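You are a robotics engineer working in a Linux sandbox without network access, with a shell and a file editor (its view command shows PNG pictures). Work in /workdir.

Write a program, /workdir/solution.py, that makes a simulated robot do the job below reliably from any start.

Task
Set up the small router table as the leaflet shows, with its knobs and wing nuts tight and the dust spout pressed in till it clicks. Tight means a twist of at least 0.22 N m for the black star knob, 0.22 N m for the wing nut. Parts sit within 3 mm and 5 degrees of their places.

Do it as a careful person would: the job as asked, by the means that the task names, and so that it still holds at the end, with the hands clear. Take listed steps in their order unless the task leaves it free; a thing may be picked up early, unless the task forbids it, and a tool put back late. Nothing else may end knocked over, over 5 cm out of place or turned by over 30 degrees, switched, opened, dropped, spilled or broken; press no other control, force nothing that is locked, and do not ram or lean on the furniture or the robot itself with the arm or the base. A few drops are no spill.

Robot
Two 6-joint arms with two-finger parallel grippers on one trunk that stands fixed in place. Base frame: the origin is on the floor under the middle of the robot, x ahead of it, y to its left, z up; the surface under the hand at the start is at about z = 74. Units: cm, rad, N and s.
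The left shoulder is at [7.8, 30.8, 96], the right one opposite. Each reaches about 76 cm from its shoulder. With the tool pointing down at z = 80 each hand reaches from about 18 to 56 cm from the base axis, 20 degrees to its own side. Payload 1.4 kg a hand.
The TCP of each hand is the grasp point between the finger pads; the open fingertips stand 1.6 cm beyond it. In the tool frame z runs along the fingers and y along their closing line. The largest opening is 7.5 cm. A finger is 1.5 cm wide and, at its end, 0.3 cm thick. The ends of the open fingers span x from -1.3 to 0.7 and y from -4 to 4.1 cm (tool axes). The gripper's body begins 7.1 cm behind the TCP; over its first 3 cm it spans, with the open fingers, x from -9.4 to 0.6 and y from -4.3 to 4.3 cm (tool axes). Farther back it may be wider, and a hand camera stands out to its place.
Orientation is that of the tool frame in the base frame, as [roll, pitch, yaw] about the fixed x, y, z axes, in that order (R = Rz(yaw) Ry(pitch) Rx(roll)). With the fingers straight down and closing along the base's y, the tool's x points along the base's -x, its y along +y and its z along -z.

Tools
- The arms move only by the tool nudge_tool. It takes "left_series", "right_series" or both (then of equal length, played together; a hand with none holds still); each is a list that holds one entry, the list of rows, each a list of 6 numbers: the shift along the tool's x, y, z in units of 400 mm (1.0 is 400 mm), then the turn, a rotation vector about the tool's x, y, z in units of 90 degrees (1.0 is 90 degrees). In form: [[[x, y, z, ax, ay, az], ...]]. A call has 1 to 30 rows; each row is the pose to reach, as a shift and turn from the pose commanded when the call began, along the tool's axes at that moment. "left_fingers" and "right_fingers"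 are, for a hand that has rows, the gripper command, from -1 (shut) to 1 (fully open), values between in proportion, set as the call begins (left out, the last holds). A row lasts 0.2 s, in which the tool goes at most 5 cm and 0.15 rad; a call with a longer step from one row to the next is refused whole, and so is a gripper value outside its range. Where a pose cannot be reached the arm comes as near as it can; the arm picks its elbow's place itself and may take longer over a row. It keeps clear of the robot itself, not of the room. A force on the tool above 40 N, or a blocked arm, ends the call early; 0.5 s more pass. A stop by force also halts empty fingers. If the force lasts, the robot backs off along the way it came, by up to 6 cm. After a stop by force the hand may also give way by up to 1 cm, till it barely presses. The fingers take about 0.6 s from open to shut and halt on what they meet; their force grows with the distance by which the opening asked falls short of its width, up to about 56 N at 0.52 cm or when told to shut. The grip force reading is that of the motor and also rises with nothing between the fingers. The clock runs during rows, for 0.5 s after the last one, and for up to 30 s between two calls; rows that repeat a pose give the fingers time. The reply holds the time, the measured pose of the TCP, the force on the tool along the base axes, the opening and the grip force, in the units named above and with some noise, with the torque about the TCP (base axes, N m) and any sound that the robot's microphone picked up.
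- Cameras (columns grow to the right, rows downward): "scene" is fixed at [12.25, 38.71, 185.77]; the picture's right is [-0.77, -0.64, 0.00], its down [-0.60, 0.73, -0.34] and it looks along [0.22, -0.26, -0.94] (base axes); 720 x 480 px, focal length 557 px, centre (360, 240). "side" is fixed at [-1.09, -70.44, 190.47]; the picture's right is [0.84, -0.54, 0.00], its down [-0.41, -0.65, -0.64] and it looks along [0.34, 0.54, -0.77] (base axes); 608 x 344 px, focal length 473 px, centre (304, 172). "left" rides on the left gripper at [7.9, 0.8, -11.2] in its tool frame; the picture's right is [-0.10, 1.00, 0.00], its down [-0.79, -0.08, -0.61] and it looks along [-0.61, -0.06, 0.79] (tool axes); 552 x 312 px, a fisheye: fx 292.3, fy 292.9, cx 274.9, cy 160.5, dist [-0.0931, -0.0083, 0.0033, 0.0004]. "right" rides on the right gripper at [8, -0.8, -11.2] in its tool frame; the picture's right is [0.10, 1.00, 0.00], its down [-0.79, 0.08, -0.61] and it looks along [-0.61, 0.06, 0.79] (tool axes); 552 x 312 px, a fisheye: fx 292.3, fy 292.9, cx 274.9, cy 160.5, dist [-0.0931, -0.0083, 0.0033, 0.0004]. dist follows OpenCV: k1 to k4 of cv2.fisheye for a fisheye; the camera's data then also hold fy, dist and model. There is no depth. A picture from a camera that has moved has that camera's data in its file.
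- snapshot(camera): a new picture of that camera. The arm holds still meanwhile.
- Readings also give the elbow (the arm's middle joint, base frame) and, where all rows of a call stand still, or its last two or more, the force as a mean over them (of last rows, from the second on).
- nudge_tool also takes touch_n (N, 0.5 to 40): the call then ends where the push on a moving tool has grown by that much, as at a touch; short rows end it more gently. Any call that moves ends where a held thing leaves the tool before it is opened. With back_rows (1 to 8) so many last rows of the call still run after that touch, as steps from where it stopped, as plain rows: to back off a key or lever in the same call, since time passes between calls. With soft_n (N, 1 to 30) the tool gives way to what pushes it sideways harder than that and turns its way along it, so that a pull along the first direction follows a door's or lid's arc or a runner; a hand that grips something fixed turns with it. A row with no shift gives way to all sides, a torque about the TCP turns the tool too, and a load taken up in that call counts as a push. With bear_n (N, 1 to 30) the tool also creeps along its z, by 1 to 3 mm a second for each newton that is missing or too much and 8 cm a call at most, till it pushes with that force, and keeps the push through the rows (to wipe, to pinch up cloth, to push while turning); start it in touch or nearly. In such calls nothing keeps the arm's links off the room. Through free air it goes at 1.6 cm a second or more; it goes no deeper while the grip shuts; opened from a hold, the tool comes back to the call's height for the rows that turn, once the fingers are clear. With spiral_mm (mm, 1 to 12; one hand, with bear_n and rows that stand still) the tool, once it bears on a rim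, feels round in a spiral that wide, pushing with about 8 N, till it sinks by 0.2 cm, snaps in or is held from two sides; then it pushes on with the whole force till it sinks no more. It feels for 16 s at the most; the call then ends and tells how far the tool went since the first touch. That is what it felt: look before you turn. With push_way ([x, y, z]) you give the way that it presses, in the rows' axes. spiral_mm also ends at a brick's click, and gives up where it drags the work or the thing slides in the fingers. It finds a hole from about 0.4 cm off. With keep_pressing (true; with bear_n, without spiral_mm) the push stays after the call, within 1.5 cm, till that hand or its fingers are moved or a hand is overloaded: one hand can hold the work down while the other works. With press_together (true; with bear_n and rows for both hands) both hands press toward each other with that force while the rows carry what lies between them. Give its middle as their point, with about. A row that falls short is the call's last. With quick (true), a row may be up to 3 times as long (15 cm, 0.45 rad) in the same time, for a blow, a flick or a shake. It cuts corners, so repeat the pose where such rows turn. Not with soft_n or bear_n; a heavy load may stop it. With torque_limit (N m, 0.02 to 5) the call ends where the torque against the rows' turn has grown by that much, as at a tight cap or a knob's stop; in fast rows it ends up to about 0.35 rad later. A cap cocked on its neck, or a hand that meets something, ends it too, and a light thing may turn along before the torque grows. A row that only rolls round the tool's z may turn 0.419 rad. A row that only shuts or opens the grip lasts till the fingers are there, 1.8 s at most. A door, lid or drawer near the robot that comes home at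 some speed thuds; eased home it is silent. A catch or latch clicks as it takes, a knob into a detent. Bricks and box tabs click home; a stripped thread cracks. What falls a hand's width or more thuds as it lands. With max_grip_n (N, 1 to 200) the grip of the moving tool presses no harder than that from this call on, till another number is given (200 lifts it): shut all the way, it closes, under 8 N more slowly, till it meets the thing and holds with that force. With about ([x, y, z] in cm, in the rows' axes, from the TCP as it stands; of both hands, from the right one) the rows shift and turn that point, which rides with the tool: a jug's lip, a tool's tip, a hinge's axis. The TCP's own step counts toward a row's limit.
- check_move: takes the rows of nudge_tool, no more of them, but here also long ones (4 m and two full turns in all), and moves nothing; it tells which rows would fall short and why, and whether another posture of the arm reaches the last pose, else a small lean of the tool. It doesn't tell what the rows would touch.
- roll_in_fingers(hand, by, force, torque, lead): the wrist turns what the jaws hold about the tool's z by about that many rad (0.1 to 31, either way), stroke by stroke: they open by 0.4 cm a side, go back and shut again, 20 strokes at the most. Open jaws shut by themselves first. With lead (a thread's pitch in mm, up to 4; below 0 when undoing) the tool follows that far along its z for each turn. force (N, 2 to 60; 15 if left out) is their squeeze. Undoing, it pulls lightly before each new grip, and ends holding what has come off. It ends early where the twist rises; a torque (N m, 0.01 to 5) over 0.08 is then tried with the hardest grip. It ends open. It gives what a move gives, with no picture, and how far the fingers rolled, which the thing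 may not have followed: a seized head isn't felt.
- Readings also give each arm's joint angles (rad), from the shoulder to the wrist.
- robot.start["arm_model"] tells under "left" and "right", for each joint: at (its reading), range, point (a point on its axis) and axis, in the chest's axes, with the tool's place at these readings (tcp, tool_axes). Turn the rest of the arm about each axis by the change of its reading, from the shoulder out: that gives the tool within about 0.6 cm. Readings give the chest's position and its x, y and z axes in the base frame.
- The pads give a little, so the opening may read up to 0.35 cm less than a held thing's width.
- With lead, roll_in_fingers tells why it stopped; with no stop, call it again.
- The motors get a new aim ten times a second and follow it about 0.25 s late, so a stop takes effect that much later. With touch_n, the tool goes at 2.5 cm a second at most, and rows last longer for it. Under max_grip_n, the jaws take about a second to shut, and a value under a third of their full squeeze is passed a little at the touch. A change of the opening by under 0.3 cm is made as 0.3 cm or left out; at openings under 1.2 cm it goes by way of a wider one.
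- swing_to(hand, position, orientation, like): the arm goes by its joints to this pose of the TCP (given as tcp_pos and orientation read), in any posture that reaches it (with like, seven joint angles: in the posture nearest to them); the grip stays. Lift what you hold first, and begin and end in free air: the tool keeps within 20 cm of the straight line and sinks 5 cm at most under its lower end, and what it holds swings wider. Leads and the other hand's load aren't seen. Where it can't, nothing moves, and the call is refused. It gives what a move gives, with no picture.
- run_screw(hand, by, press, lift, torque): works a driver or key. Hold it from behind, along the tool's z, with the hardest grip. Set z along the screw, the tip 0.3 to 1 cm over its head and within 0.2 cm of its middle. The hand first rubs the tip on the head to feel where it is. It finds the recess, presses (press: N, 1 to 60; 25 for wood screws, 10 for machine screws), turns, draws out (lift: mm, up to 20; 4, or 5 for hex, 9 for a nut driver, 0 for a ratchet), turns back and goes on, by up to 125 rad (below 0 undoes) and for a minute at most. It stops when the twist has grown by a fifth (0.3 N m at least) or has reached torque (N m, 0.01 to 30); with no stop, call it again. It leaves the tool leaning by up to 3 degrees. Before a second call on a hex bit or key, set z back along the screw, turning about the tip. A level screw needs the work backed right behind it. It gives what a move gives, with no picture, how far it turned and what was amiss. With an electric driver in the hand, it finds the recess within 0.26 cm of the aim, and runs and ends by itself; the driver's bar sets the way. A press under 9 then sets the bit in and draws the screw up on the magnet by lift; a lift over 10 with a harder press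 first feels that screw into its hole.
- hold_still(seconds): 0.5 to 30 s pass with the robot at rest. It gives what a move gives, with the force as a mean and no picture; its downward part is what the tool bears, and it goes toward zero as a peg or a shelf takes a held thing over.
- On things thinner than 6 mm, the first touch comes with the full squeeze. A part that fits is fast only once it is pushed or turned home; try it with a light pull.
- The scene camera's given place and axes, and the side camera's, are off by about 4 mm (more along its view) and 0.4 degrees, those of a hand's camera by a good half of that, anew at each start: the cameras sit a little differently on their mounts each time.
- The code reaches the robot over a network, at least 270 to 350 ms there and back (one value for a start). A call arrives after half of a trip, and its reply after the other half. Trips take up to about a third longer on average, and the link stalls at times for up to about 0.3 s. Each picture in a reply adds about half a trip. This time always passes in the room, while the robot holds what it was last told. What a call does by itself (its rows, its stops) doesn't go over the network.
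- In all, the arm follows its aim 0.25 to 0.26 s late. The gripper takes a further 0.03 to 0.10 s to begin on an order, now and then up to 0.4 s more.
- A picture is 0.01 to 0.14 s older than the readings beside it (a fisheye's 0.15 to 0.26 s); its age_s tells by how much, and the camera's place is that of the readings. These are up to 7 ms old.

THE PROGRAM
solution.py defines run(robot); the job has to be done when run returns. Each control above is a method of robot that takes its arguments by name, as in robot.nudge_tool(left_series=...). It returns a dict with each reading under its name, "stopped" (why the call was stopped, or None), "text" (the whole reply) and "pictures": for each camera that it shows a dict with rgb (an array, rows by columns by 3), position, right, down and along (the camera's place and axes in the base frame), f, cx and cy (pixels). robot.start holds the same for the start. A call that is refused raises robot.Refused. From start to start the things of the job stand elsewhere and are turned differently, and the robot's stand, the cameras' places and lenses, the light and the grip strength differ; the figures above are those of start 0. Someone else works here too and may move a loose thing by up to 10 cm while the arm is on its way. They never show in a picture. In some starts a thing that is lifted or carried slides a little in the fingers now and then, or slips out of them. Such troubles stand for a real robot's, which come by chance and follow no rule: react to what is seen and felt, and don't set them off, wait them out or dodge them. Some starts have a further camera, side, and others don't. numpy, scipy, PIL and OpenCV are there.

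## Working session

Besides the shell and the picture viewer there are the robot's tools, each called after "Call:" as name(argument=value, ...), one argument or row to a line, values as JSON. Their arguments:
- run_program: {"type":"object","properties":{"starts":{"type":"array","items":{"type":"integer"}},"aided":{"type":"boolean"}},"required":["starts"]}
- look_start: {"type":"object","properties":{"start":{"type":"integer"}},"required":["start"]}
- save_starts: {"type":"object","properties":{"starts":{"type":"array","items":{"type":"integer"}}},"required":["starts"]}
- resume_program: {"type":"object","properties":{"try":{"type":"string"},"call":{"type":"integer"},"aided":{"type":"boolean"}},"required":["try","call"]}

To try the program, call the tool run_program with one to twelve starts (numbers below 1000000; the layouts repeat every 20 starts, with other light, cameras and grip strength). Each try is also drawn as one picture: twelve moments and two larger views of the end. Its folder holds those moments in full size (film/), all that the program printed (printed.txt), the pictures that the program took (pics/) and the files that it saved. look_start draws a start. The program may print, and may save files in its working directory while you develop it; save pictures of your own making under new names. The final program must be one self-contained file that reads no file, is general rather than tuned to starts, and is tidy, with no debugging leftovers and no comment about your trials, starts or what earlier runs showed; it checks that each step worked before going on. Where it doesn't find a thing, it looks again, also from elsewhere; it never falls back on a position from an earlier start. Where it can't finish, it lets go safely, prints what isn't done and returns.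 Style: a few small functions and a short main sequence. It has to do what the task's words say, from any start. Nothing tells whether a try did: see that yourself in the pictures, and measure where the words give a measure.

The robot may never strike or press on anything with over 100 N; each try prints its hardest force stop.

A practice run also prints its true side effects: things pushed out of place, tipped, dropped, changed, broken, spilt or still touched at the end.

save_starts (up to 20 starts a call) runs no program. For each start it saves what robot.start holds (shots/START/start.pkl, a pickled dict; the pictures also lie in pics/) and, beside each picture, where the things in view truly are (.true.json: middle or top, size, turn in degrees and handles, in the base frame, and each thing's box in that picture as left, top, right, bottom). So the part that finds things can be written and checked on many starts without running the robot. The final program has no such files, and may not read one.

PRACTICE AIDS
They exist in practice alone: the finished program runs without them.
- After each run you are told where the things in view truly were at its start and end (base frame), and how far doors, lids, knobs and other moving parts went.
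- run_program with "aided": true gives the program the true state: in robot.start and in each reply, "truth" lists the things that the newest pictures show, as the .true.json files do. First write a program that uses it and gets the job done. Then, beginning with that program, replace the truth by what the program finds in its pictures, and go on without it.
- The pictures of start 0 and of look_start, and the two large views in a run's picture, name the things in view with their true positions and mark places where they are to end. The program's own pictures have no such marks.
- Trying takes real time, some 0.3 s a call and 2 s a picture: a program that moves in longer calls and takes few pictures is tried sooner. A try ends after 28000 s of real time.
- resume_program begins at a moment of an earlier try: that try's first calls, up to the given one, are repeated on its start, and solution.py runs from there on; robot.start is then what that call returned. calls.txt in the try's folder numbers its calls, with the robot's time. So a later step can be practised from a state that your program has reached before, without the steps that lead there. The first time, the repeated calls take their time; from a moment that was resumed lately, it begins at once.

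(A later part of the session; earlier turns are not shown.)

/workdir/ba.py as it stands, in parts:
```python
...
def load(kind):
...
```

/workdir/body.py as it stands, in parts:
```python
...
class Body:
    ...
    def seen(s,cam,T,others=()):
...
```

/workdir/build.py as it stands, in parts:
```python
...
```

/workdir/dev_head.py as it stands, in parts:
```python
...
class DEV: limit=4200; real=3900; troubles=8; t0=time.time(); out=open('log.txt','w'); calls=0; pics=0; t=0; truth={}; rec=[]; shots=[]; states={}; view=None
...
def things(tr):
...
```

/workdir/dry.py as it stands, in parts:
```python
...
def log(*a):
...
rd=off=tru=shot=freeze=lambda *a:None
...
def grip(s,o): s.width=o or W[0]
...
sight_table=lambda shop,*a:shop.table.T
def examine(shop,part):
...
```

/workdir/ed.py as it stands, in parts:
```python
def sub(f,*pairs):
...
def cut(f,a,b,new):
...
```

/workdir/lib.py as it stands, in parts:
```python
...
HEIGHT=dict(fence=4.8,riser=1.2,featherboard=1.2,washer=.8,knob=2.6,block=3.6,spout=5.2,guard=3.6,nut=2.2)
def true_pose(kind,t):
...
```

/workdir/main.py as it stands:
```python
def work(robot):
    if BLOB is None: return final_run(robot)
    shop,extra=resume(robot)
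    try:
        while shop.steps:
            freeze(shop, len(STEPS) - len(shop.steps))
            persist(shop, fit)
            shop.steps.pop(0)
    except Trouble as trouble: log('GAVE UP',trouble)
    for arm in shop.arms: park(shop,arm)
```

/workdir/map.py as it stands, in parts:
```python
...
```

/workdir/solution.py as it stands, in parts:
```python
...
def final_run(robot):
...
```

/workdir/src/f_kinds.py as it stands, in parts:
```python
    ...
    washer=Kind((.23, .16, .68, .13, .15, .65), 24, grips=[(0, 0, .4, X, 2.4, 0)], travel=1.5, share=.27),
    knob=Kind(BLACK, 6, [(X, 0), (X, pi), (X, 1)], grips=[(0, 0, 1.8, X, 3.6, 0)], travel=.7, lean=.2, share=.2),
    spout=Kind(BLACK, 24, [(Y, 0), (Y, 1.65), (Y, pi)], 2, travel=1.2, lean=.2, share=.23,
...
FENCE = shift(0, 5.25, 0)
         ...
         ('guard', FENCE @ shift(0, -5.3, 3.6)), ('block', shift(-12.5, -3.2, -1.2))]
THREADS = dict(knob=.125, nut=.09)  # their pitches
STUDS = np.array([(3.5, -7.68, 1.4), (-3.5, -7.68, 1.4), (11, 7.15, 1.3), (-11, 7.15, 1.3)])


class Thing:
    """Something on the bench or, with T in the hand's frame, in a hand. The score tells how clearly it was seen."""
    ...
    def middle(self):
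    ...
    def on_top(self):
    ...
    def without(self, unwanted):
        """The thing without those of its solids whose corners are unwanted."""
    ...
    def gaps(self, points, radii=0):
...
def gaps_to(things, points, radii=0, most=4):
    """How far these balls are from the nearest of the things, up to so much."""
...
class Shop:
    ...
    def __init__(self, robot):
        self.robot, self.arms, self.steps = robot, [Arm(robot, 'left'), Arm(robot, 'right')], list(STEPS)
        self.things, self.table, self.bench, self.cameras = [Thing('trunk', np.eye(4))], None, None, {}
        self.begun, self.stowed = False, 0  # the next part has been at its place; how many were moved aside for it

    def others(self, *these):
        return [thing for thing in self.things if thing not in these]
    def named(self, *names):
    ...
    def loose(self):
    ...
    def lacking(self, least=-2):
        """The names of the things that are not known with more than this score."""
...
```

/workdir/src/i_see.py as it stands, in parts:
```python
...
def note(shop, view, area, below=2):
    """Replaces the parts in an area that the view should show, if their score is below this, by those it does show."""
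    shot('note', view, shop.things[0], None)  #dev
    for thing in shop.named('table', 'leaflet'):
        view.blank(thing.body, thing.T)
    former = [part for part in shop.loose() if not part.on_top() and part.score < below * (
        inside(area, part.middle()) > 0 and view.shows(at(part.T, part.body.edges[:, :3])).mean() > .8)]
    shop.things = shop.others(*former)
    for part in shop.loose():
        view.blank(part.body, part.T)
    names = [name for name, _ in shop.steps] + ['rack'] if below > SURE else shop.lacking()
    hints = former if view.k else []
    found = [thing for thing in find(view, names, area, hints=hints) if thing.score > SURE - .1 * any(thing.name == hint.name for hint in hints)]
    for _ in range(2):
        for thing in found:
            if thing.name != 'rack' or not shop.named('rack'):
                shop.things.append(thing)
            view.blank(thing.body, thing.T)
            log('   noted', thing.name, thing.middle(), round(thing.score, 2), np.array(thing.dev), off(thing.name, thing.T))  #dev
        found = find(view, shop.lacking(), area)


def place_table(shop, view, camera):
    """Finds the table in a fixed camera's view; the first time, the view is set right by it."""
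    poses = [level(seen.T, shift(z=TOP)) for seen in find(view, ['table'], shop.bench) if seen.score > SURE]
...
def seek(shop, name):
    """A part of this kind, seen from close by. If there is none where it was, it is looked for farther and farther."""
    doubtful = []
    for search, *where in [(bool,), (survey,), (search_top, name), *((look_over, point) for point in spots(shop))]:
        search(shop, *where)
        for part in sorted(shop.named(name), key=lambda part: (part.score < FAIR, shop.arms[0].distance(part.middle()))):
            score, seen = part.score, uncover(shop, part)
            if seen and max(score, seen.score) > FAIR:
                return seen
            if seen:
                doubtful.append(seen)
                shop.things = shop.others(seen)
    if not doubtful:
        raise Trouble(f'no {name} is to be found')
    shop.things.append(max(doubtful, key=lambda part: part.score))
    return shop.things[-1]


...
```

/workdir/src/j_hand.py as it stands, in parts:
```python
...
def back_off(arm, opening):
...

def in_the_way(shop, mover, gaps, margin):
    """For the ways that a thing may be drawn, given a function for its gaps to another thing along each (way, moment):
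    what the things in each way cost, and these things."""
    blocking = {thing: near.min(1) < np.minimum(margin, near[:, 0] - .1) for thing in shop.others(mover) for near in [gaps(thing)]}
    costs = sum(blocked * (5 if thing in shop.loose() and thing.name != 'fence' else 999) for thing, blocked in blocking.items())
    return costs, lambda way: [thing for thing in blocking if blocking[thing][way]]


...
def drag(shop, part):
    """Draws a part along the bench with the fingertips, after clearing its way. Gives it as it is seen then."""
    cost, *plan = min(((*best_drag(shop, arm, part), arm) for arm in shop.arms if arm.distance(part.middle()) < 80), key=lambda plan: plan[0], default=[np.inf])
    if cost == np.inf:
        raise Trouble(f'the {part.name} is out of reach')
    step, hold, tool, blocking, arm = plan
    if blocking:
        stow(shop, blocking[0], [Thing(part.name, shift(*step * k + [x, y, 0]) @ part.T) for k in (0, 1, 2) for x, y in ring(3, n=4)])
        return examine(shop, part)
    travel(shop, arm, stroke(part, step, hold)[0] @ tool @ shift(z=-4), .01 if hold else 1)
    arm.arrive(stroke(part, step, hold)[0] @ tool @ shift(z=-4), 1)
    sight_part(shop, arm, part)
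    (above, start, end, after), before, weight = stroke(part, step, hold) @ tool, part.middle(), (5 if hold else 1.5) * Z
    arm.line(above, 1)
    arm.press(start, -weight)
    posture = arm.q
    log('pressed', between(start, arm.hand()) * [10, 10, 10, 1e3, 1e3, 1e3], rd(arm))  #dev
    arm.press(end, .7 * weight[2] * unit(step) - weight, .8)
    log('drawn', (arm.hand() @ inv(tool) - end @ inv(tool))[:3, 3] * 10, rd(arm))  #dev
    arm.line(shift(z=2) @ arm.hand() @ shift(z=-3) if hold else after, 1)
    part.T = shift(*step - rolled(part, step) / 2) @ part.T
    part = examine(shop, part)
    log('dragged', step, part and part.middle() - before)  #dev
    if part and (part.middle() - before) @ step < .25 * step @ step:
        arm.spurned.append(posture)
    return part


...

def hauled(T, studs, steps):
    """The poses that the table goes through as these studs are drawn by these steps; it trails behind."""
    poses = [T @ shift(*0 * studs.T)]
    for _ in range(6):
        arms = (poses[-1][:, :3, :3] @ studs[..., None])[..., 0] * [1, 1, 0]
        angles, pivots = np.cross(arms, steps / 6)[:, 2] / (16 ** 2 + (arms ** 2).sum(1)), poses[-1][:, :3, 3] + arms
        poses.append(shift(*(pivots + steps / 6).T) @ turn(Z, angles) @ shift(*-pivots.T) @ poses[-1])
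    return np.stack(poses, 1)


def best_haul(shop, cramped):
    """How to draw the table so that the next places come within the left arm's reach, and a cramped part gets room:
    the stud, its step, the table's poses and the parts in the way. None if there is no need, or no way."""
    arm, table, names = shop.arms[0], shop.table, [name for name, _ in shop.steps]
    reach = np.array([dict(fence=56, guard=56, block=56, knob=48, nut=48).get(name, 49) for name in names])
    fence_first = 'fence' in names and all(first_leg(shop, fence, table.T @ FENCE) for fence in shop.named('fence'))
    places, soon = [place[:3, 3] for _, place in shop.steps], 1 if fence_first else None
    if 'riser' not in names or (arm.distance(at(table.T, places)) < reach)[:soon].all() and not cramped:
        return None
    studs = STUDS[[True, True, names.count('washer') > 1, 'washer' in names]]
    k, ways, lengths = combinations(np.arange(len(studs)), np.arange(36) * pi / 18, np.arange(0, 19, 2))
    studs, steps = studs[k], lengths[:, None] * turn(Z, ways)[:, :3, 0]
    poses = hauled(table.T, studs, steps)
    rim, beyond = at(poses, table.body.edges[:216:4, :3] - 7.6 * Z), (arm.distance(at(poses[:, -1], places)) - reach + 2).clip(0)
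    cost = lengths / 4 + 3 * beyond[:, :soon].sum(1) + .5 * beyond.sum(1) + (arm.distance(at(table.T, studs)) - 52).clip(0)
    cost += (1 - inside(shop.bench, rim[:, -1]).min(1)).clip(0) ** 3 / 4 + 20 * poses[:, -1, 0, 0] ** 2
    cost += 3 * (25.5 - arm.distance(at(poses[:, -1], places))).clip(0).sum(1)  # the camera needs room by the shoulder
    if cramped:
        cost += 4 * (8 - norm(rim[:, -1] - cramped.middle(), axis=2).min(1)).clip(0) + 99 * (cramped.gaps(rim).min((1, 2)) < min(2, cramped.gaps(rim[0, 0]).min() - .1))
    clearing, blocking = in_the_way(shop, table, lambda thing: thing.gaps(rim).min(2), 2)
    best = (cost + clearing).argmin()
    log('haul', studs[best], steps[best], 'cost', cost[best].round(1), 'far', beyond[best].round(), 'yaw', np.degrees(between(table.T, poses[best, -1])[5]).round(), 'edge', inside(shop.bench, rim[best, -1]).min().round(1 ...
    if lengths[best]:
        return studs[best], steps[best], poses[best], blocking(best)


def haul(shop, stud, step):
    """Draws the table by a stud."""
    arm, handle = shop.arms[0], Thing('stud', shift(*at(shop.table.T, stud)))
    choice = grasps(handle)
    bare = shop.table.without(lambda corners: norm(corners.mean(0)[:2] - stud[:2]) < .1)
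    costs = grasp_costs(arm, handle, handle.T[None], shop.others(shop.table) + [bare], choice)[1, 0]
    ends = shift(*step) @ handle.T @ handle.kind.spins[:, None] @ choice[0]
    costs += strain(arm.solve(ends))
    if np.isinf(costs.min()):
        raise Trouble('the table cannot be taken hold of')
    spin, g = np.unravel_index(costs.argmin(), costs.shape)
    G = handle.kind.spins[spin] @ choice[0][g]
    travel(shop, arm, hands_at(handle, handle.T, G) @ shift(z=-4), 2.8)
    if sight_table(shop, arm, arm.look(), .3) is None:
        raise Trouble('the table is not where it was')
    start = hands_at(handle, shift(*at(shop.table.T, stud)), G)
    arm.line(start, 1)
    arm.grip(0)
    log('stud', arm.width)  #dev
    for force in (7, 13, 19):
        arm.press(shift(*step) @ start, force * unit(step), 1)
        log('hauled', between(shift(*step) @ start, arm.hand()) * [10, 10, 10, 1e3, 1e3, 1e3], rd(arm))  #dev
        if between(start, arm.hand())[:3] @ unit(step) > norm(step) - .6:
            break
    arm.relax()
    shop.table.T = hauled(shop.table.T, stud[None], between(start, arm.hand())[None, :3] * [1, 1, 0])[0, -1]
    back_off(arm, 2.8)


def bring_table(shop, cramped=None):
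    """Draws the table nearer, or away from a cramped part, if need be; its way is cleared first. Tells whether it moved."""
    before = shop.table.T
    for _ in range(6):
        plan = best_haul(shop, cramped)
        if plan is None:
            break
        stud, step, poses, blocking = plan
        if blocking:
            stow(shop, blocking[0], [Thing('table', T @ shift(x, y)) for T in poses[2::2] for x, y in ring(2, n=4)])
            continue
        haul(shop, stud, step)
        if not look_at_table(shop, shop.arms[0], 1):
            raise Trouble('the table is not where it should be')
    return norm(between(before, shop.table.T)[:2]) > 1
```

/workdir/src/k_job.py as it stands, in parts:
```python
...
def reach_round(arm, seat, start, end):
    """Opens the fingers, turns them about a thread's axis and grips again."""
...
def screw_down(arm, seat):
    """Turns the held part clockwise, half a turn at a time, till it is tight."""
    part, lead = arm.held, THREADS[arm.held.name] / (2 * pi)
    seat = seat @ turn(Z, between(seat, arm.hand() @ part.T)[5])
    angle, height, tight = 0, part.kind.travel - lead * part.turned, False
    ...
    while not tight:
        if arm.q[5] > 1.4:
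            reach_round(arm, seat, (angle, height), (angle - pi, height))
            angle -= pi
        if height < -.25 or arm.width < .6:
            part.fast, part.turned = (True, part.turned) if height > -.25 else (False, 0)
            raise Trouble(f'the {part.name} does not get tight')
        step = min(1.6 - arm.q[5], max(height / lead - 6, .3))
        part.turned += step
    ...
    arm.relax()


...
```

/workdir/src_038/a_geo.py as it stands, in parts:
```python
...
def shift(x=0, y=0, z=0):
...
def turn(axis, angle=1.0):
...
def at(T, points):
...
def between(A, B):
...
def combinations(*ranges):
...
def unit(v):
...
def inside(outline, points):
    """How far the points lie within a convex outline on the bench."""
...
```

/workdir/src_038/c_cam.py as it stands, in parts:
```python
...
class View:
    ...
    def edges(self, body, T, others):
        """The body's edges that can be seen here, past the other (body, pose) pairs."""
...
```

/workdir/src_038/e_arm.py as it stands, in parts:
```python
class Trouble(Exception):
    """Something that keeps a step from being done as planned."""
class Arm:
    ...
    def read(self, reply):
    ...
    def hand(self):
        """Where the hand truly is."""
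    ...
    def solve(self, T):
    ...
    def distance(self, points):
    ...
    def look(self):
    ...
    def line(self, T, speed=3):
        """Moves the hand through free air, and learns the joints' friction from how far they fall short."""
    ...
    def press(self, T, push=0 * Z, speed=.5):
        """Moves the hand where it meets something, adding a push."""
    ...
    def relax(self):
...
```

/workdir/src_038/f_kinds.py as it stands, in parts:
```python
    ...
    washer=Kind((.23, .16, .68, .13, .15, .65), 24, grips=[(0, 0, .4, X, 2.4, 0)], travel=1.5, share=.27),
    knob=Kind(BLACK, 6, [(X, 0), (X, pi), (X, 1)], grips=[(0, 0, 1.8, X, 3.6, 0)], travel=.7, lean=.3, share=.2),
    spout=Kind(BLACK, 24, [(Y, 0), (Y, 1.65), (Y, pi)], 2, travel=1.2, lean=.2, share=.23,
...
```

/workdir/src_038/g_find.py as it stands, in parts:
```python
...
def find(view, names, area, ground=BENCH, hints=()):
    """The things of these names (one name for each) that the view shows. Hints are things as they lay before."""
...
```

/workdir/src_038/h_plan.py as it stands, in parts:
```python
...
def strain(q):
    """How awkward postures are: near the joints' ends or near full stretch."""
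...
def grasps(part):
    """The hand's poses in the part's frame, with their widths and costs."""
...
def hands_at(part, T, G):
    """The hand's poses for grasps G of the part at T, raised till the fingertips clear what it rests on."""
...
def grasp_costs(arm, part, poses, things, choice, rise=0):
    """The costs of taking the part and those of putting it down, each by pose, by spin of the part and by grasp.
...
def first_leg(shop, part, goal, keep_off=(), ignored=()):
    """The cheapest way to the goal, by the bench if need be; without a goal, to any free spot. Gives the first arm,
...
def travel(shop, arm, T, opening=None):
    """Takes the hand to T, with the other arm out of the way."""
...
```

```bash
cd /workdir && V=1 python3 dry.py 17 2>&1 | grep -v NONE | head -18 | cut -c1-200; V=1 python3 dry.py 6 2>&1 | grep -v NONE | head -8 | cut -c1-200; grep -h "haul\|plan knob" runs/038_start77/log.txt | cut -c1-200; python3 - <<'E'
import pickle
C=pickle.load(open('/workdir/dry.pkl','rb'))
for k in sorted(C): print(k,C[k][0].min(0),C[k][0].max(0),C[k][1][:2,3].round(1))
E
```

```text
   plan fence [52.9 37.8] 6 cost 4.9 left first 0.0 to [54.43 18.5 ] 0.0 lean 15.0 15.0
   plan fence [52.9 37.8] 6 cost 4.9 left first 0.0 to [54.43 18.5 ] 0.0 lean 15.0 15.0
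   plan fence [54.43 18.5 ] 6 cost 3.4 left first 0.2 to goal 1.7 lean 31.0 31.0
   haul [-3.5  -7.68  1.4 ] [-9.19  7.71  0.  ] cost 37.0 far [3. 0. 4. 1. 0. 0. 0. 0. 0. 0. 0.] yaw -4.0 edge -2.3 ['washer']
   plan washer [39.7 10.3] 15 cost 1.8 left first 0.1 to [43.  54.5] 0.1 lean 10.0 10.0
   haul [-3.5  -7.68  1.4 ] [-9.19  7.71  0.  ] cost 37.0 far [3. 0. 4. 1. 0. 0. 0. 0. 0. 0. 0.] yaw -4.0 edge -2.3 []
   haul [11.    7.15  1.3 ] [0. 4. 0.] cost 21.1 far [1. 0. 2. 0. 0. 0. 0. 0. 0. 0. 0.] yaw 4.0 edge -2.2 []
   haul [ 3.5  -7.68  1.4 ] [0. 0. 0.] cost 20.1 far [1. 0. 2. 0. 0. 0. 0. 0. 0. 0. 0.] yaw 0.0 edge -2.2 []
   plan washer [43.  54.5] 16 cost 3.4 left first 0.0 to goal 1.9 lean 15.0 15.0
   haul [ 3.5  -7.68  1.4 ] [0. 0. 0.] cost 16.0 far [0. 2. 0. 0. 0. 0. 0. 0. 0. 0.] yaw 0.0 edge -2.2 []
   plan washer [ 47.9 -14.7] 16 cost 4.9 right first 0.0 to [43.  -0.5] 0.0 lean 15.0 15.0
   plan washer [43.  -0.5] 16 cost 3.3 left first 0.0 to goal 1.8 lean 10.0 10.0
   haul [ 3.5  -7.68  1.4 ] [0. 0. 0.] cost 16.0 far [2. 0. 0. 0. 0. 0. 0. 0. 0.] yaw 0.0 edge -2.2 []
   plan knob [ 40.4 -13.5] 44 cost 2.6 left first 0.7 to goal 0.4 lean 21.0 21.0
   plan knob [ 66.9 -32.6] 44 cost 3.8 right first 0.5 to [43.  -0.5] 0.2 lean 36.0 36.0
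   plan knob [43.  -0.5] 44 cost 1.6 left first 0.0 to goal 0.1 lean 15.0 15.0
   plan spout [55.1 58.9] 240 cost 6.3 left first 0.4 to [43.   -7.91] 0.1 lean 30.0 29.0
   plan spout [ 43.  -10.5] 240 cost 4.4 right first 0.7 to [43.  -0.5] 0.7 lean 38.0 57.0
   plan fence [48.2 40.6] 12 cost 1.5 left first 0.0 to goal 0.0 lean 10.0 10.0
   plan fence [48.2 40.6] 12 cost 1.5 left first 0.0 to goal 0.0 lean 10.0 10.0
   haul [11.    7.15  1.3 ] [-7.71  9.19  0.  ] cost 3.2 far [0. 0. 0. 0. 0. 0. 0. 0. 0. 0. 0.] yaw 2.0 edge 0.2 []
   plan washer [ 34.4 -17.8] 16 cost 4.2 left first 0.1 to goal 2.6 lean 26.0 26.0
   plan washer [ 52.6 -32.5] 16 cost 4.8 right first 0.0 to [38.5  1. ] 0.0 lean 10.0 10.0
   plan washer [38.5  1. ] 16 cost 3.3 left first 0.0 to goal 1.8 lean 10.0 10.0
   plan knob [ 44.9 -10.8] 44 cost 3.0 right first 0.0 to [38.5  1. ] 0.0 lean 10.0 10.0
   plan knob [38.5  1. ] 44 cost 1.5 left first 0.0 to goal 0.0 lean 10.0 10.0
[76 184] haul [-3.5  -7.68  1.4 ] [-9.19  7.71  0.  ] cost 28.1 far [3. 0. 3. 0. 0. 0. 0. 0. 0. 0. 0.] yaw -5.0 edge -2.1 ['washer']
[100 253] haul [-3.5  -7.68  1.4 ] [-9.19  7.71  0.  ] cost 28.1 far [3. 0. 3. 0. 0. 0. 0. 0. 0. 0. 0.] yaw -5.0 edge -2.1 []
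[108 285] hauled [  6.84 -15.47   0.21 -59.68 -29.74 -14.08] F [10.5, -9.1, -0.8] M [0.07, 0.47, 0.06] w 0.55 lag [ 38. -20.  43. 154. -93.  -0.]
[113 296] haul [11.    7.15  1.3 ] [-2.57  3.06  0.  ] cost 21.1 far [1. 0. 1. 0. 0. 0. 0. 0. 0. 0. 0.] yaw -1.0 edge -2.8 []
[118 309] hauled [  4.71 -10.9   -0.25 -21.59 -31.65 -22.84] F [6.6, -9.7, -3.0] M [0.31, -0.17, 0.04] w 0.7 lag [ 42. -31.  32. 164. -44.  30.]
[123 318] haul [11.    7.15  1.3 ] [-0.35  1.97  0.  ] cost 18.2 far [1. 0. 1. 0. 0. 0. 0. 0. 0. 0. 0.] yaw 1.0 edge -2.4 []
[128 328] hauled [  5.21 -14.52   0.89 -23.63 -31.06 -14.06] F [6.4, -12.4, -1.0] M [0.45, -0.03, 0.15] w 0.7 lag [ 65. -40.  37.  90. -86.  54.]
[133 337] haul [11.    7.15  1.3 ] [-0.35  1.97  0.  ] cost 18.2 far [1. 0. 1. 0. 0. 0. 0. 0. 0. 0. 0.] yaw 1.0 edge -2.4 []
[138 348] hauled [  4.09 -13.6   -0.57 -19.78 -25.75 -15.17] F [6.2, -13.3, -1.2] M [0.47, 0.01, 0.14] w 0.7 lag [ 64. -44.  38.  85. -85.  52.]
[143 356] haul [11.    7.15  1.3 ] [-0.35  1.97  0.  ] cost 18.1 far [1. 0. 1. 0. 0. 0. 0. 0. 0. 0. 0.] yaw 1.0 edge -2.4 []
[148 366] hauled [  4.45 -13.82  -0.94 -22.   -27.4  -12.78] F [6.1, -12.0, -1.2] M [0.52, 0.03, 0.1] w 0.7 lag [ 64. -43.  36.  91. -86.  54.]
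[186 452] haul [-11.     7.15   1.3 ] [0.35 1.97 0.  ] cost 11.3 far [0. 2. 0. 0. 0. 0. 0. 0. 0. 0.] yaw 1.0 edge -1.0 []
[191 464] hauled [ -2.63 -15.43   0.4  -25.15  15.43 -14.81] F [-8.2, -11.9, -0.6] M [0.35, 0.03, 0.03] w 0.72 lag [  71.   21.  -23.  -43. -112.   51.]
[196 473] haul [-11.     7.15   1.3 ] [0.35 1.97 0.  ] cost 11.2 far [0. 2. 0. 0. 0. 0. 0. 0. 0. 0.] yaw 1.0 edge -1.3 []
[201 487] hauled [ -3.85 -13.91  -0.25 -24.47  19.85 -14.13] F [-9.9, -12.0, -0.8] M [0.23, -0.47, 0.08] w 0.72 lag [  68.   23.  -25.  -37. -136.   39.]
[206 497] haul [-11.     7.15   1.3 ] [0.35 1.97 0.  ] cost 11.2 far [0. 2. 0. 0. 0. 0. 0. 0. 0. 0.] yaw 1.0 edge -1.2 []
[211 511] hauled [ -3.06 -10.21  -1.37  -9.49  17.44 -15.51] F [-7.6, -10.9, -0.3] M [0.16, -0.43, 0.12] w 0.72 lag [  66.   21.  -25.  -33. -143.   27.]
[216 523] haul [-11.     7.15   1.3 ] [0.35 1.97 0.  ] cost 10.9 far [0. 2. 0. 0. 0. 0. 0. 0. 0. 0.] yaw 1.0 edge -1.2 []
[221 534] hauled [ -3.68  -9.99  -1.22 -15.65  20.55 -14.51] F [-8.9, -11.0, -1.2] M [0.4, -0.18, 0.03] w 0.72 lag [  63.   18.  -23.  -40. -102.   49.]
[226 543] haul [-11.     7.15   1.3 ] [0.35 1.97 0.  ] cost 10.7 far [0. 2. 0. 0. 0. 0. 0. 0. 0. 0.] yaw 1.0 edge -1.0 []
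[231 556] hauled [ -3.76 -15.87  -0.09 -25.26  17.8  -13.74] F [-8.6, -9.8, -0.1] M [0.29, -0.58, 0.13] w 0.72 lag [  72.   26.  -30.  -38. -136.   44.]
[236 567] haul [-11.     7.15   1.3 ] [0.35 1.97 0.  ] cost 10.8 far [0. 2. 0. 0. 0. 0. 0. 0. 0. 0.] yaw 1.0 edge -1.0 []
[241 581] hauled [ -3.75 -13.63   0.49 -38.64  17.34  -7.18] F [-8.1, -10.3, -0.1] M [0.12, -0.37, 0.11] w 0.72 lag [  63.   23.  -20.  -47. -129.   32.]
[313 728] haul [ 3.5  -7.68  1.4 ] [0. 0. 0.] cost 12.6 far [2. 0. 0. 0. 0. 0. 0. 0. 0.] yaw 0.0 edge -1.6 []
[317 745] plan knob [ 39.62 -13.47] 44 cost 2.3 left first 0.4 to goal 0.4 lean 21.0 21.0
[420 1038] plan knob [ 66.68 -32.12] 44 cost 4.2 right first 0.7 to [42. -1.] 0.3 lean 38.0 41.0
[437 1079] plan knob [41.99 -1.03] 44 cost 1.7 left first 0.0 to goal 0.2 lean 16.0 15.0
0 [ 26. -39.] [79.5 81.5] [70.7 12.3]
1 [ 25.5 -29. ] [80.  98.5] [68.9 21.3]
2 [ 20.5 -33.5] [ 74.  107.5] [64.8 16.5]
3 [ 31.5 -33. ] [85. 85.] [76.3 18.2]
4 [ 29.5 -34.5] [83.5 98.5] [74.  17.2]
5 [ 30.5 -33.5] [84.5 96. ] [73.9 17. ]
6 [ 31. -39.] [84.5 85. ] [73.5 12. ]
7 [ 30.5 -29. ] [ 84.5 101. ] [74.8 21.9]
8 [ 31.  -33.5] [ 84. 109.] [71.8 17.9]
9 [ 26.  -30.5] [ 80.5 104.5] [70.7 20.6]
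10 [ 29.5 -23.5] [ 84.  109.5] [73.8 27.6]
11 [ 30.5 -20. ] [85.  97.5] [75.4 31.3]
12 [ 25. -18.] [ 78.5 109.5] [68.  33.2]
13 [ 35.5 -23.5] [ 89. 102.] [80.4 27.3]
14 [ 31. -23.] [85.  99.5] [74.6 28.3]
15 [ 25. -34.] [79.  91.5] [69.6 17.4]
16 [ 26. -29.] [80. 97.] [69.1 22.2]
17 [ 35.5 -38. ] [89.  90.5] [80.1 13. ]
18 [ 20. -28.] [ 73.5 100.5] [63.1 23. ]
19 [ 31.  -29.5] [84.  91.5] [74.9 21.4]
```

```bash
cd /workdir && cat > /tmp/e.py <<'E'
from ed import *
sub('j_hand','''block=56, knob=48, nut=48)''','''block=56, nut=48)''')
sub('f_kinds','''travel=.7, lean=.2''','''travel=.7, lean=.3''')
sub('k_job','''"""Turns the held part clockwise, half a turn at a time, till it is tight."""
    part, lead = arm.held, THREADS[arm.held.name] / (2 * pi)
''','''"""Turns the held part clockwise, stroke by stroke, till it is tight."""
    part, (pitch, sweep) = arm.held, THREADS[arm.held.name]
    lead = pitch / (2 * pi)
''','''        if arm.q[5] > 1.4:
            reach_round(arm, seat, (angle, height), (angle - pi, height))
            angle -= pi
''','''        if arm.q[5] > sweep / 2 - .17:
            reach_round(arm, seat, (angle, height), (angle - sweep, height))
            angle -= sweep
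''','''step = min(1.6 - arm.q[5],''','''step = min(sweep / 2 + .03 - arm.q[5],''')
sub('f_kinds','''THREADS = dict(knob=.125, nut=.09)  # their pitches''','''THREADS = dict(knob=(.125, 2 * pi / 3), nut=(.09, pi))  # the pitch, and the angle of a stroke''')
E
PYTHONPATH=. python3 /tmp/e.py; python3 dry.py 17 | cut -c1-400; sed -n '/^def table_shape/,/^def fence_shape/p' src/b_body.py; for d in runs/034_start57 runs/03*_start25 runs/034_start56; do echo $d; grep "TROUBLE\|STOP" $d/log.txt | head -4 | cut -c1-150; done; python3 - <<'E'
exec(open('/workdir/lib.py').read())
import glob
# parts that jumped while not held
for d in sorted(glob.glob('runs/0[23]*/log.pkl')):
    if d<'runs/026': continue
    D=pickle.load(open(d,'rb')); S=[s for s in D['shots']]
    if not S: continue
    tab=None; seen=set()
    for s in S:
        if 'table' in s['truth']: tab=true_pose('table',s['truth']['table'][0])
        if tab is None: continue
        for k,ts in s['truth'].items():
            if k in HEIGHT:
                for t in ts:
                    p=at(inv(tab),t['centre'])
                    if t['centre'][2]<77 and abs(p[0])<16.5 and abs(p[1])<12.5 and (k,round(p[0]/2),round(p[1]/2)) not in seen:
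                        seen.add((k,round(p[0]/2),round(p[1]/2))); print(d[5:17],s['call'],k,p.round(1))
E
```

```text
17 fencl5 fencl5 fencl3 HAUL[-9.  8.]y-4e-2['washer'] washl2 HAUL[-9.  8.]y-4e-2 HAUL[0. 4.]y4e-2 washl3 washr5 washl3 knobl2 knobr4 knobl2 spoul6 spour4 spoul2 risel5 feat! feat! feat! feat! feat! DRAG featl10 featl2 nutr4 nutl2 nutr6 nutr4 nutl2 guarr5 guarl3 blocr8 blocl2 15s
def table_shape():
    body = Body(.5).mark(oblong(-16, 16, -11, 11), 0).mark(ring(2.57, 0, .4, 40), 0).mark(ring(1.25, 0, .4), 0)
    body.solid([(x, y, z) for x in (-16, 16) for y in (-11, 11) for z in (-8.2, 0)])
    for side in (-1, 1):
        body.mark(ring(.38, -12.5, -3.2 + 1.4 * side, 12), 0)
        body.prism(ring(.4, 11 * side, 7.15, 12), 0, 2.7).prism(ring(.27, 3.5 * side, -7.68, 12), 0, 3)
    return body


def fence_shape():
runs/034_start57
[242 746] TROUBLE no washer is to be found
[342 1111] TROUBLE no washer is to be found
[437 1458] TROUBLE no washer is to be found
runs/031_start25
[819 2230] STOP {'stopped': 'stopped in row 4 (left hand): the held thing left the tool; the commanded pose is now the measured one', 'stopped in row 
[820 2231] TROUBLE the left arm was stopped
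[838 2270] TROUBLE the nut is not where it was
[849 2299] TROUBLE the nut is not where it was
runs/032_start25
runs/033_start25
[109 268] TROUBLE the nut is not where it was
[128 327] TROUBLE the fingers missed the nut
[149 418] TROUBLE there is no free way for the right arm
[330 999] TROUBLE no nut is to be found
runs/034_start56
[249 656] STOP {'stopped': 'stopped in row 4 (left hand): the force on the tool passed its limit at 40 N (the readings are from after the stop); the c
[250 658] TROUBLE the left arm was stopped
[561 1473] STOP {'stopped': 'stopped in row 14 (left hand): the held thing left the tool; the commanded pose is now the measured one', 'heard': 'thud'
[562 1474] TROUBLE the left arm was stopped
028_start17/ 106 washer [11.  -6.4 -7.8]
028_start17/ 116 washer [12.6 -5.2 -7.8]
033_start25/ 135 nut [ 12.6 -11.8  -7.5]
033_start25/ 157 nut [ 14.3 -10.5  -7.5]
034_start57/ 80 washer [ 4.4 -8.9 -7.8]
034_start57/ 91 washer [10.8  0.9 -7.8]
034_start57/ 101 washer [12.7  1.  -7.8]
```

```bash
cd /workdir && cat e7.py; cat ed.py; grep -n "def inside" -A6 src/a_geo.py
```

```text
ORDER={1:'riser featherboard nut',5:'riser featherboard nut nut',16:'riser featherboard nut nut',14:'fence spout',8:'fence washer washer',11:'fence spout',6:'fence spout',2:'fence washer washer',19:'fence washer washer',3:'fence washer knob',13:'riser featherboard nut nut',12:'riser featherboard nut nut'}
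INJECT={1:[('screw',20)],16:[('screw',4)],19:[('press',1)],3:[('press',2),('screw',10)]}
DEV.limit=1400; DEV.real=1700; DEV.troubles=7
_log=log; COUNT=Counter(); PLAN=[]
def log(*a):
    _log(*a); COUNT[a[0]]+=1
    if (a[0],COUNT[a[0]]) in PLAN: raise Trouble('injected')
CENTRES={0:(46.2,12.2),1:(40.1,22.8),2:(35.3,16.8),3:(48.6,16.2),4:(51.5,16.6),5:(46.9,14.6),6:(50.3,14.7),7:(49.9,24.1),8:(46.4,17.2),9:(45.7,23.7),10:(49.6,27.5),11:(44.8,32.2),12:(42.3,28.5),13:(55,26.7),14:(48.9,28.2),15:(44.7,17.5),16:(45.5,22.3),17:(54.5,14.5),18:(39,23.4),19:(49.7,26)}
def work(robot):
    c=DEV.truth['table'][0]['centre'][:2]; st=min(CENTRES,key=lambda k:norm(np.subtract(CENTRES[k],c)))
    old=list(STEPS); new=[]; PLAN[:]=INJECT.get(st,[])
    for n in ORDER[st].split():
        k=[s[0] for s in old].index(n); new.append(old.pop(k))
    STEPS[:]=new+old; shop=Shop(robot)
    try:
        persist(shop,get_ready)
        for _ in new:
            freeze(shop, len(STEPS) - len(shop.steps)); persist(shop, fit); shop.steps.pop(0)
    except Trouble as trouble: log('GAVE UP',trouble)
    for arm in shop.arms: park(shop,arm)
    robot.snapshot(camera='scene')
def sub(f,*pairs):
    p=f'/workdir/src/{f}.py'; s=open(p).read()
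    for a,b in zip(pairs[::2],pairs[1::2]):
        assert s.count(a)==1,(f,s.count(a),a)
        s=s.replace(a,b)
    open(p,'w').write(s)
def cut(f,a,b,new):
    p=f'/workdir/src/{f}.py'; s=open(p).read(); i=s.index(a); j=s.index(b,i+1) if b else len(s)
    open(p,'w').write(s[:i]+new+s[j:])
84:def inside(outline, points):
85-    """How far the points lie within a convex outline on the bench."""
86-    sides = ConvexHull(outline).equations
87-    return -(points[..., :2] @ sides[:, :2].T + sides[:, 2]).max(-1)
88-
89-
90-DOWN = turn(Y, pi)
```

```bash
cd /workdir && grep -n "^def at" -A4 src/a_geo.py && cat > /tmp/e.py <<'E'
from ed import *
sub('f_kinds','''STUDS = np.array([(3.5, -7.68, 1.4), (-3.5, -7.68, 1.4), (11, 7.15, 1.3), (-11, 7.15, 1.3)])
''','''HANDLES = np.array([(3.5, -7.68, 1.4), (-3.5, -7.68, 1.4), (11, 7.15, 1.3), (-11, 7.15, 1.3), (0, 5.15, 2.4)])  # studs, spout
''','''        self.begun, self.stowed = False, 0  # the next part has been at its place; how many were moved aside for it
''','''        self.begun, self.stowed = False, 0  # the next part has been at its place; how many were moved aside for it
        self.lost = {}  # where parts lay before they went out of sight beside the table
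''')
sub('j_hand','''def in_the_way(shop, mover, gaps, margin):
    """For the ways that a thing may be drawn, given a function for its gaps to another thing along each (way, moment):
    what the things in each way cost, and these things."""''','''def in_the_way(shop, mover, gaps, margin, stuck=None):
    """For the ways that a thing may be drawn, given a function for its gaps to another thing along each (way, moment):
    what the things in each way cost, and these things."""''',
'''thing in shop.loose() and thing.name != 'fence' else''','''thing in shop.loose() and thing.name != 'fence' and thing is not stuck else''',
'''    if cost == np.inf:
        raise Trouble(f'the {part.name} is out of reach')
''','''    if cost == np.inf:
        if part.on_top() or not bring_table(shop, part):
            raise Trouble(f'the {part.name} is out of reach')
        return examine(shop, part)
''')
cut('j_hand','def best_haul','def bring_table','''def best_haul(shop, cramped):
    """How to draw the table so that the next places come within the left arm's reach, and a cramped part gets room:
    the handle, its step, the table's poses and the parts in the way. None if there is no need, or no way."""
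    arm, table, names = shop.arms[0], shop.table, [name for name, _ in shop.steps]
    reach = np.array([dict(fence=56, guard=56, block=56, nut=48).get(name, 49) for name in names])
    fence_first = 'fence' in names and all(first_leg(shop, fence, table.T @ FENCE) for fence in shop.named('fence'))
    places, soon = [place[:3, 3] for _, place in shop.steps], 1 if fence_first else None
    if (arm.distance(at(table.T, places)) < reach)[:soon].all() and not cramped:
        return None
    handles = HANDLES[['riser' in names] * 2 + [names.count('washer') > 1, 'washer' in names, 'spout' not in names]]
    k, ways, lengths = combinations(np.arange(len(handles)), np.arange(36) * pi / 18, np.arange(0, 19, 2))
    handles, steps = handles[k], lengths[:, None] * turn(Z, ways)[:, :3, 0]
    poses = hauled(table.T, handles, steps)
    rim, distances = at(poses, table.body.edges[:216:4, :3] - 7.6 * Z), arm.distance(at(poses[:, -1], places))
    beyond = (distances - reach + 2).clip(0)
    cost = lengths / 4 + 3 * beyond[:, :soon].sum(1) + .5 * beyond.sum(1) + (arm.distance(at(table.T, handles)) - 52).clip(0)
    cost += (1 - inside(shop.bench, rim[:, -1]).min(1)).clip(0) ** 3 / 4 + 20 * poses[:, -1, 0, 0] ** 2
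    cost += 3 * (25.5 - distances).clip(0).sum(1)  # the camera needs room by the shoulder
    if cramped:
        room = (abs(at(inv(poses[:, -1]), [cramped.middle()])[:, 0, :2]) - [16, 11]).max(1)
        cost += 4 * (8 - room).clip(0) + 20 * (3 - room).clip(0)
    clearing, blocking = in_the_way(shop, table, lambda thing: thing.gaps(rim).min(2), 2, cramped)
    best = (cost + clearing).argmin()
    log('haul', handles[best], steps[best], 'cost', cost[best].round(1), 'far', beyond[best].round(), 'yaw', np.degrees(between(table.T, poses[best, -1])[5]).round(), 'edge', inside(shop.bench, rim[best, -1]).min().round(1), [t.name for t in blocking(best)])  #dev
    if lengths[best]:
        return handles[best], steps[best], poses[best], blocking(best)


def haul(shop, point, step):
    """Draws the table by the stud or the spout at this point of it."""
    arm, handle = shop.arms[0], Thing('stud' if point[0] else 'spout', shop.table.T @ shift(*point))
    choice = grasps(handle)
    bare = shop.table.without(lambda corners: norm(corners.mean(0)[:2] - point[:2]) < .1)
    costs = grasp_costs(arm, handle, handle.T[None], shop.others(shop.table) + [bare], choice)[1, 0]
    costs += strain(arm.solve(shift(*step) @ handle.T @ handle.kind.spins[:, None] @ choice[0]))
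    if np.isinf(costs.min()):
        raise Trouble('the table cannot be taken hold of')
    spin, g = np.unravel_index(costs.argmin(), costs.shape)
    G, opening = handle.kind.spins[spin] @ choice[0][g], choice[1][g] + 2.2
    travel(shop, arm, hands_at(handle, handle.T, G) @ shift(z=-4), opening)
    if sight_table(shop, arm, arm.look(), .3) is None:
        raise Trouble('the table is not where it was')
    start = hands_at(handle, shop.table.T @ shift(*point), G)
    arm.line(start, 1)
    arm.grip(0)
    log('stud', arm.width)  #dev
    for force in (7, 13, 19):
        arm.press(shift(*step) @ start, force * unit(step), 1)
        log('hauled', between(shift(*step) @ start, arm.hand()) * [10, 10, 10, 1e3, 1e3, 1e3], rd(arm))  #dev
        if between(start, arm.hand())[:3] @ unit(step) > norm(step) - .6:
            break
    arm.relax()
    shop.table.T = hauled(shop.table.T, point[None], between(start, arm.hand())[None, :3] * [1, 1, 0])[0, -1]
    back_off(arm, opening)


''')
sub('j_hand','''def hauled(T, studs, steps):
    """The poses that the table goes through as these studs are drawn by these steps; it trails behind."""
    poses = [T @ shift(*0 * studs.T)]''','''def hauled(T, handles, steps):
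    """The poses that the table goes through as these handles are drawn by these steps; it trails behind."""
    poses = [T @ shift(*0 * handles.T)]''','@ studs[..., None]','@ handles[..., None]',
'stud, step, poses, blocking = plan','handle, step, poses, blocking = plan','haul(shop, stud, step)\n        if not','haul(shop, handle, step)\n        if not')
sub('i_see','''        found = find(view, shop.lacking(), area)
''','''        found = find(view, shop.lacking(), area)
    for part in former:
        if part.name in shop.lacking() and shop.table.gaps(part.middle(), 7) < 3 and gaps_to(shop.named(part.name), part.middle()) > 2:
            shop.lost[part.name] = part.middle()
''','''    if not doubtful:
        raise''','''    if not doubtful:
        hidden = at(inv(shop.table.T), shop.lost.get(name, shop.table.middle())).clip([-12, -7, -8], [12, 7, -8])
        bring_table(shop, Thing(name, shop.table.T @ shift(*hidden)))  # it may lie under the table
        raise''')
E
PYTHONPATH=. python3 /tmp/e.py; (python3 dry.py 6 2 18 12 > /tmp/d1.txt 2>&1 &  python3 dry.py 13 17 8 0 > /tmp/d2.txt 2>&1; wait); cat /tmp/d1.txt /tmp/d2.txt | cut -c1-700
```

```text
41:def at(T, points):
42-    return np.asarray(points, float) @ T[..., :3, :3].swapaxes(-1, -2) + (T[..., None, :3, 3] if T.ndim > 2 else T[:3, 3])
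43-
44-
45-def moved(T, step):
6 fencl2 fencl2 HAUL[-8.  9.]y2e0 washl4 washr5 washl3 knobl2 knobr3 knobl2 spou! spou! spou! spou! spou! DRAG spoul8 spour4 spoul2 risel3 feat! feat! feat! feat! feat! DRAG feat! feat! feat! feat! feat! DRAG featl2 nutr4 nutl2 nut! nut! nut! nut! DRAG DRAG nutr16 nutl4 nutl2 guarr5 guarl3 blocr10 blocr5 blocl2 31s
2 fencl2 fencl2 wash! washl8 blocr2 washr9 washr5 washl3 wash! wash! wash! wash! washl4 HAUL[-0. -2.]y-2e2 HAUL[0. 0.]y0e2 wash! wash! wash! wash! washl4 HAUL[0. 0.]y0e2 DRAG DRAG wash! wash! wash! wash! washl4 HAUL[0. 0.]y0e2 DRAG wash! wash! wash! wash! washl4 HAUL[0. 0.]y0e2 DRAG washl3 knobl2 knobr3 knobl2 spoul7 spoul4 spoul2 risel4 featl4 featl2 nutr6 nutr4 nutl2 nutr5 nutl2 guarr5 guarl3 blocl4 blocl2 85s
18 fencl2 fencl2 wash! wash! wash! wash! washl4 HAUL[3. 3.]y-1e11 HAUL[0. 0.]y0e11 washl6 washl3 washl4 knobl4 knobl2 knobl2 spoul6 spoul4 spoul2 risel3 featl5 featl2 nutr6 nutr4 nutl2 nutr6 nutr4 nutl2 guarr5 guarl3 blocr4 blocl2 18s
12 fencl2 fencl2 washl3 washl3 knobl2 knobl2 spoul7 spoul4 spoul2 risel3 featl4 nutl6 nutr4 nutl2 nut! nut! nut! nut! DRAG DRAG nut! nutr9 blocr2 nutr9 nutr4 nutl2 guarl3 blocl3 21s
13 fenc! HAUL[-10.  -2.]y9e-2['knob'] knobl2 fenc! HAUL[-10.  -2.]y9e-2 fencl10 fencl10 fencl3 HAUL[-1.  4.]y-5e-2 washl4 washr5 washl3 knobl2 knobl2 spoul7 spoul4 spoul2 risel8 risel3 feat! feat! feat! feat! featl2 HAUL[2. 0.]y0e-0 HAUL[0. 0.]y0e-0 feat! feat! feat! feat! featl2 HAUL[0. 0.]y0e-0 DRAG featl2 nutr8 nutr4 nutl2 nutr6 nutr4 nutl2 guarl3 blocl2 14s
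17 fencl5 fencl5 fencl3 HAUL[-9.  8.]y-4e-2['washer'] washl2 HAUL[-9.  8.]y-4e-2 HAUL[0. 4.]y4e-2 washl3 washr5 washl3 knobl2 knobr4 knobl2 spoul6 spour4 spoul2 risel5 feat! feat! feat! feat! feat! DRAG featl10 featl2 nutr4 nutl2 nutr6 nutr4 nutl2 guarr5 guarl3 blocr8 blocl2 17s
8 fencl2 fencl2 HAUL[-4.  7.]y1e0 wash! wash! wash! wash! wash! DRAG washr6 washl3 washr7 washl3 knobl2 knobl2 spoul6 spoul4 spoul2 risel6 risel3 feat! feat! feat! feat! feat! DRAG feat! feat! feat! feat! feat! DRAG feat! feat! feat! feat! feat! DRAG featl5 nutr6 nutr4 nutl2 nutr9 nutr4 nutl2 guarr5 guarl3 blocr4 blocl2 31s
0 fencl2 fencl2 HAUL[-8.  6.]y-4e1 washr5 washl3 washr8 washl3 knobr3 knobl2 knobr3 knobl2 spoul6 spoul4 spoul2 risel3 featl3 nutl6 nutl4 nutl2 nutr5 nutl2 guarr6 guarl3 blocr4 blocl2 25s
```

```bash
cd /workdir && cat > e10.py <<'E'
CENTRES={0:(46.2,12.2),1:(40.1,22.8),2:(35.3,16.8),3:(48.6,16.2),4:(51.5,16.6),5:(46.9,14.6),6:(50.3,14.7),7:(49.9,24.1),8:(46.4,17.2),9:(45.7,23.7),10:(49.6,27.5),11:(44.8,32.2),12:(42.3,28.5),13:(55,26.7),14:(48.9,28.2),15:(44.7,17.5),16:(45.5,22.3),17:(54.5,14.5),18:(39,23.4),19:(49.7,26)}
HIDE={17,4}; GHOST={0:(6,(10,-5)),9:(10,(0,7)),15:(8,(-10,0))}; ST=[]
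_stow=stow; _fit=fit
def stow(shop,part,keep_off):
    if ST[0] in HIDE and part.name=='washer':
        HIDE.clear(); log('INJECT hide',part.middle()); shop.things.remove(part); shop.lost[part.name]=part.middle(); return
    _stow(shop,part,keep_off)
def fit(shop):
    if ST[0] in GHOST and GHOST[ST[0]][0]==12-len(shop.steps):
        p=GHOST.pop(ST[0])[1]; log('INJECT ghost'); bring_table(shop,Thing('nut',shop.table.T@shift(*p,-8)))
    _fit(shop)
def work(robot):
    c=DEV.truth['table'][0]['centre'][:2]; ST.append(min(CENTRES,key=lambda k:norm(np.subtract(CENTRES[k],c))))
    final_run(robot)
E
python3 build.py e10.py && cp -r src src_039
```

```text
(no output)
```

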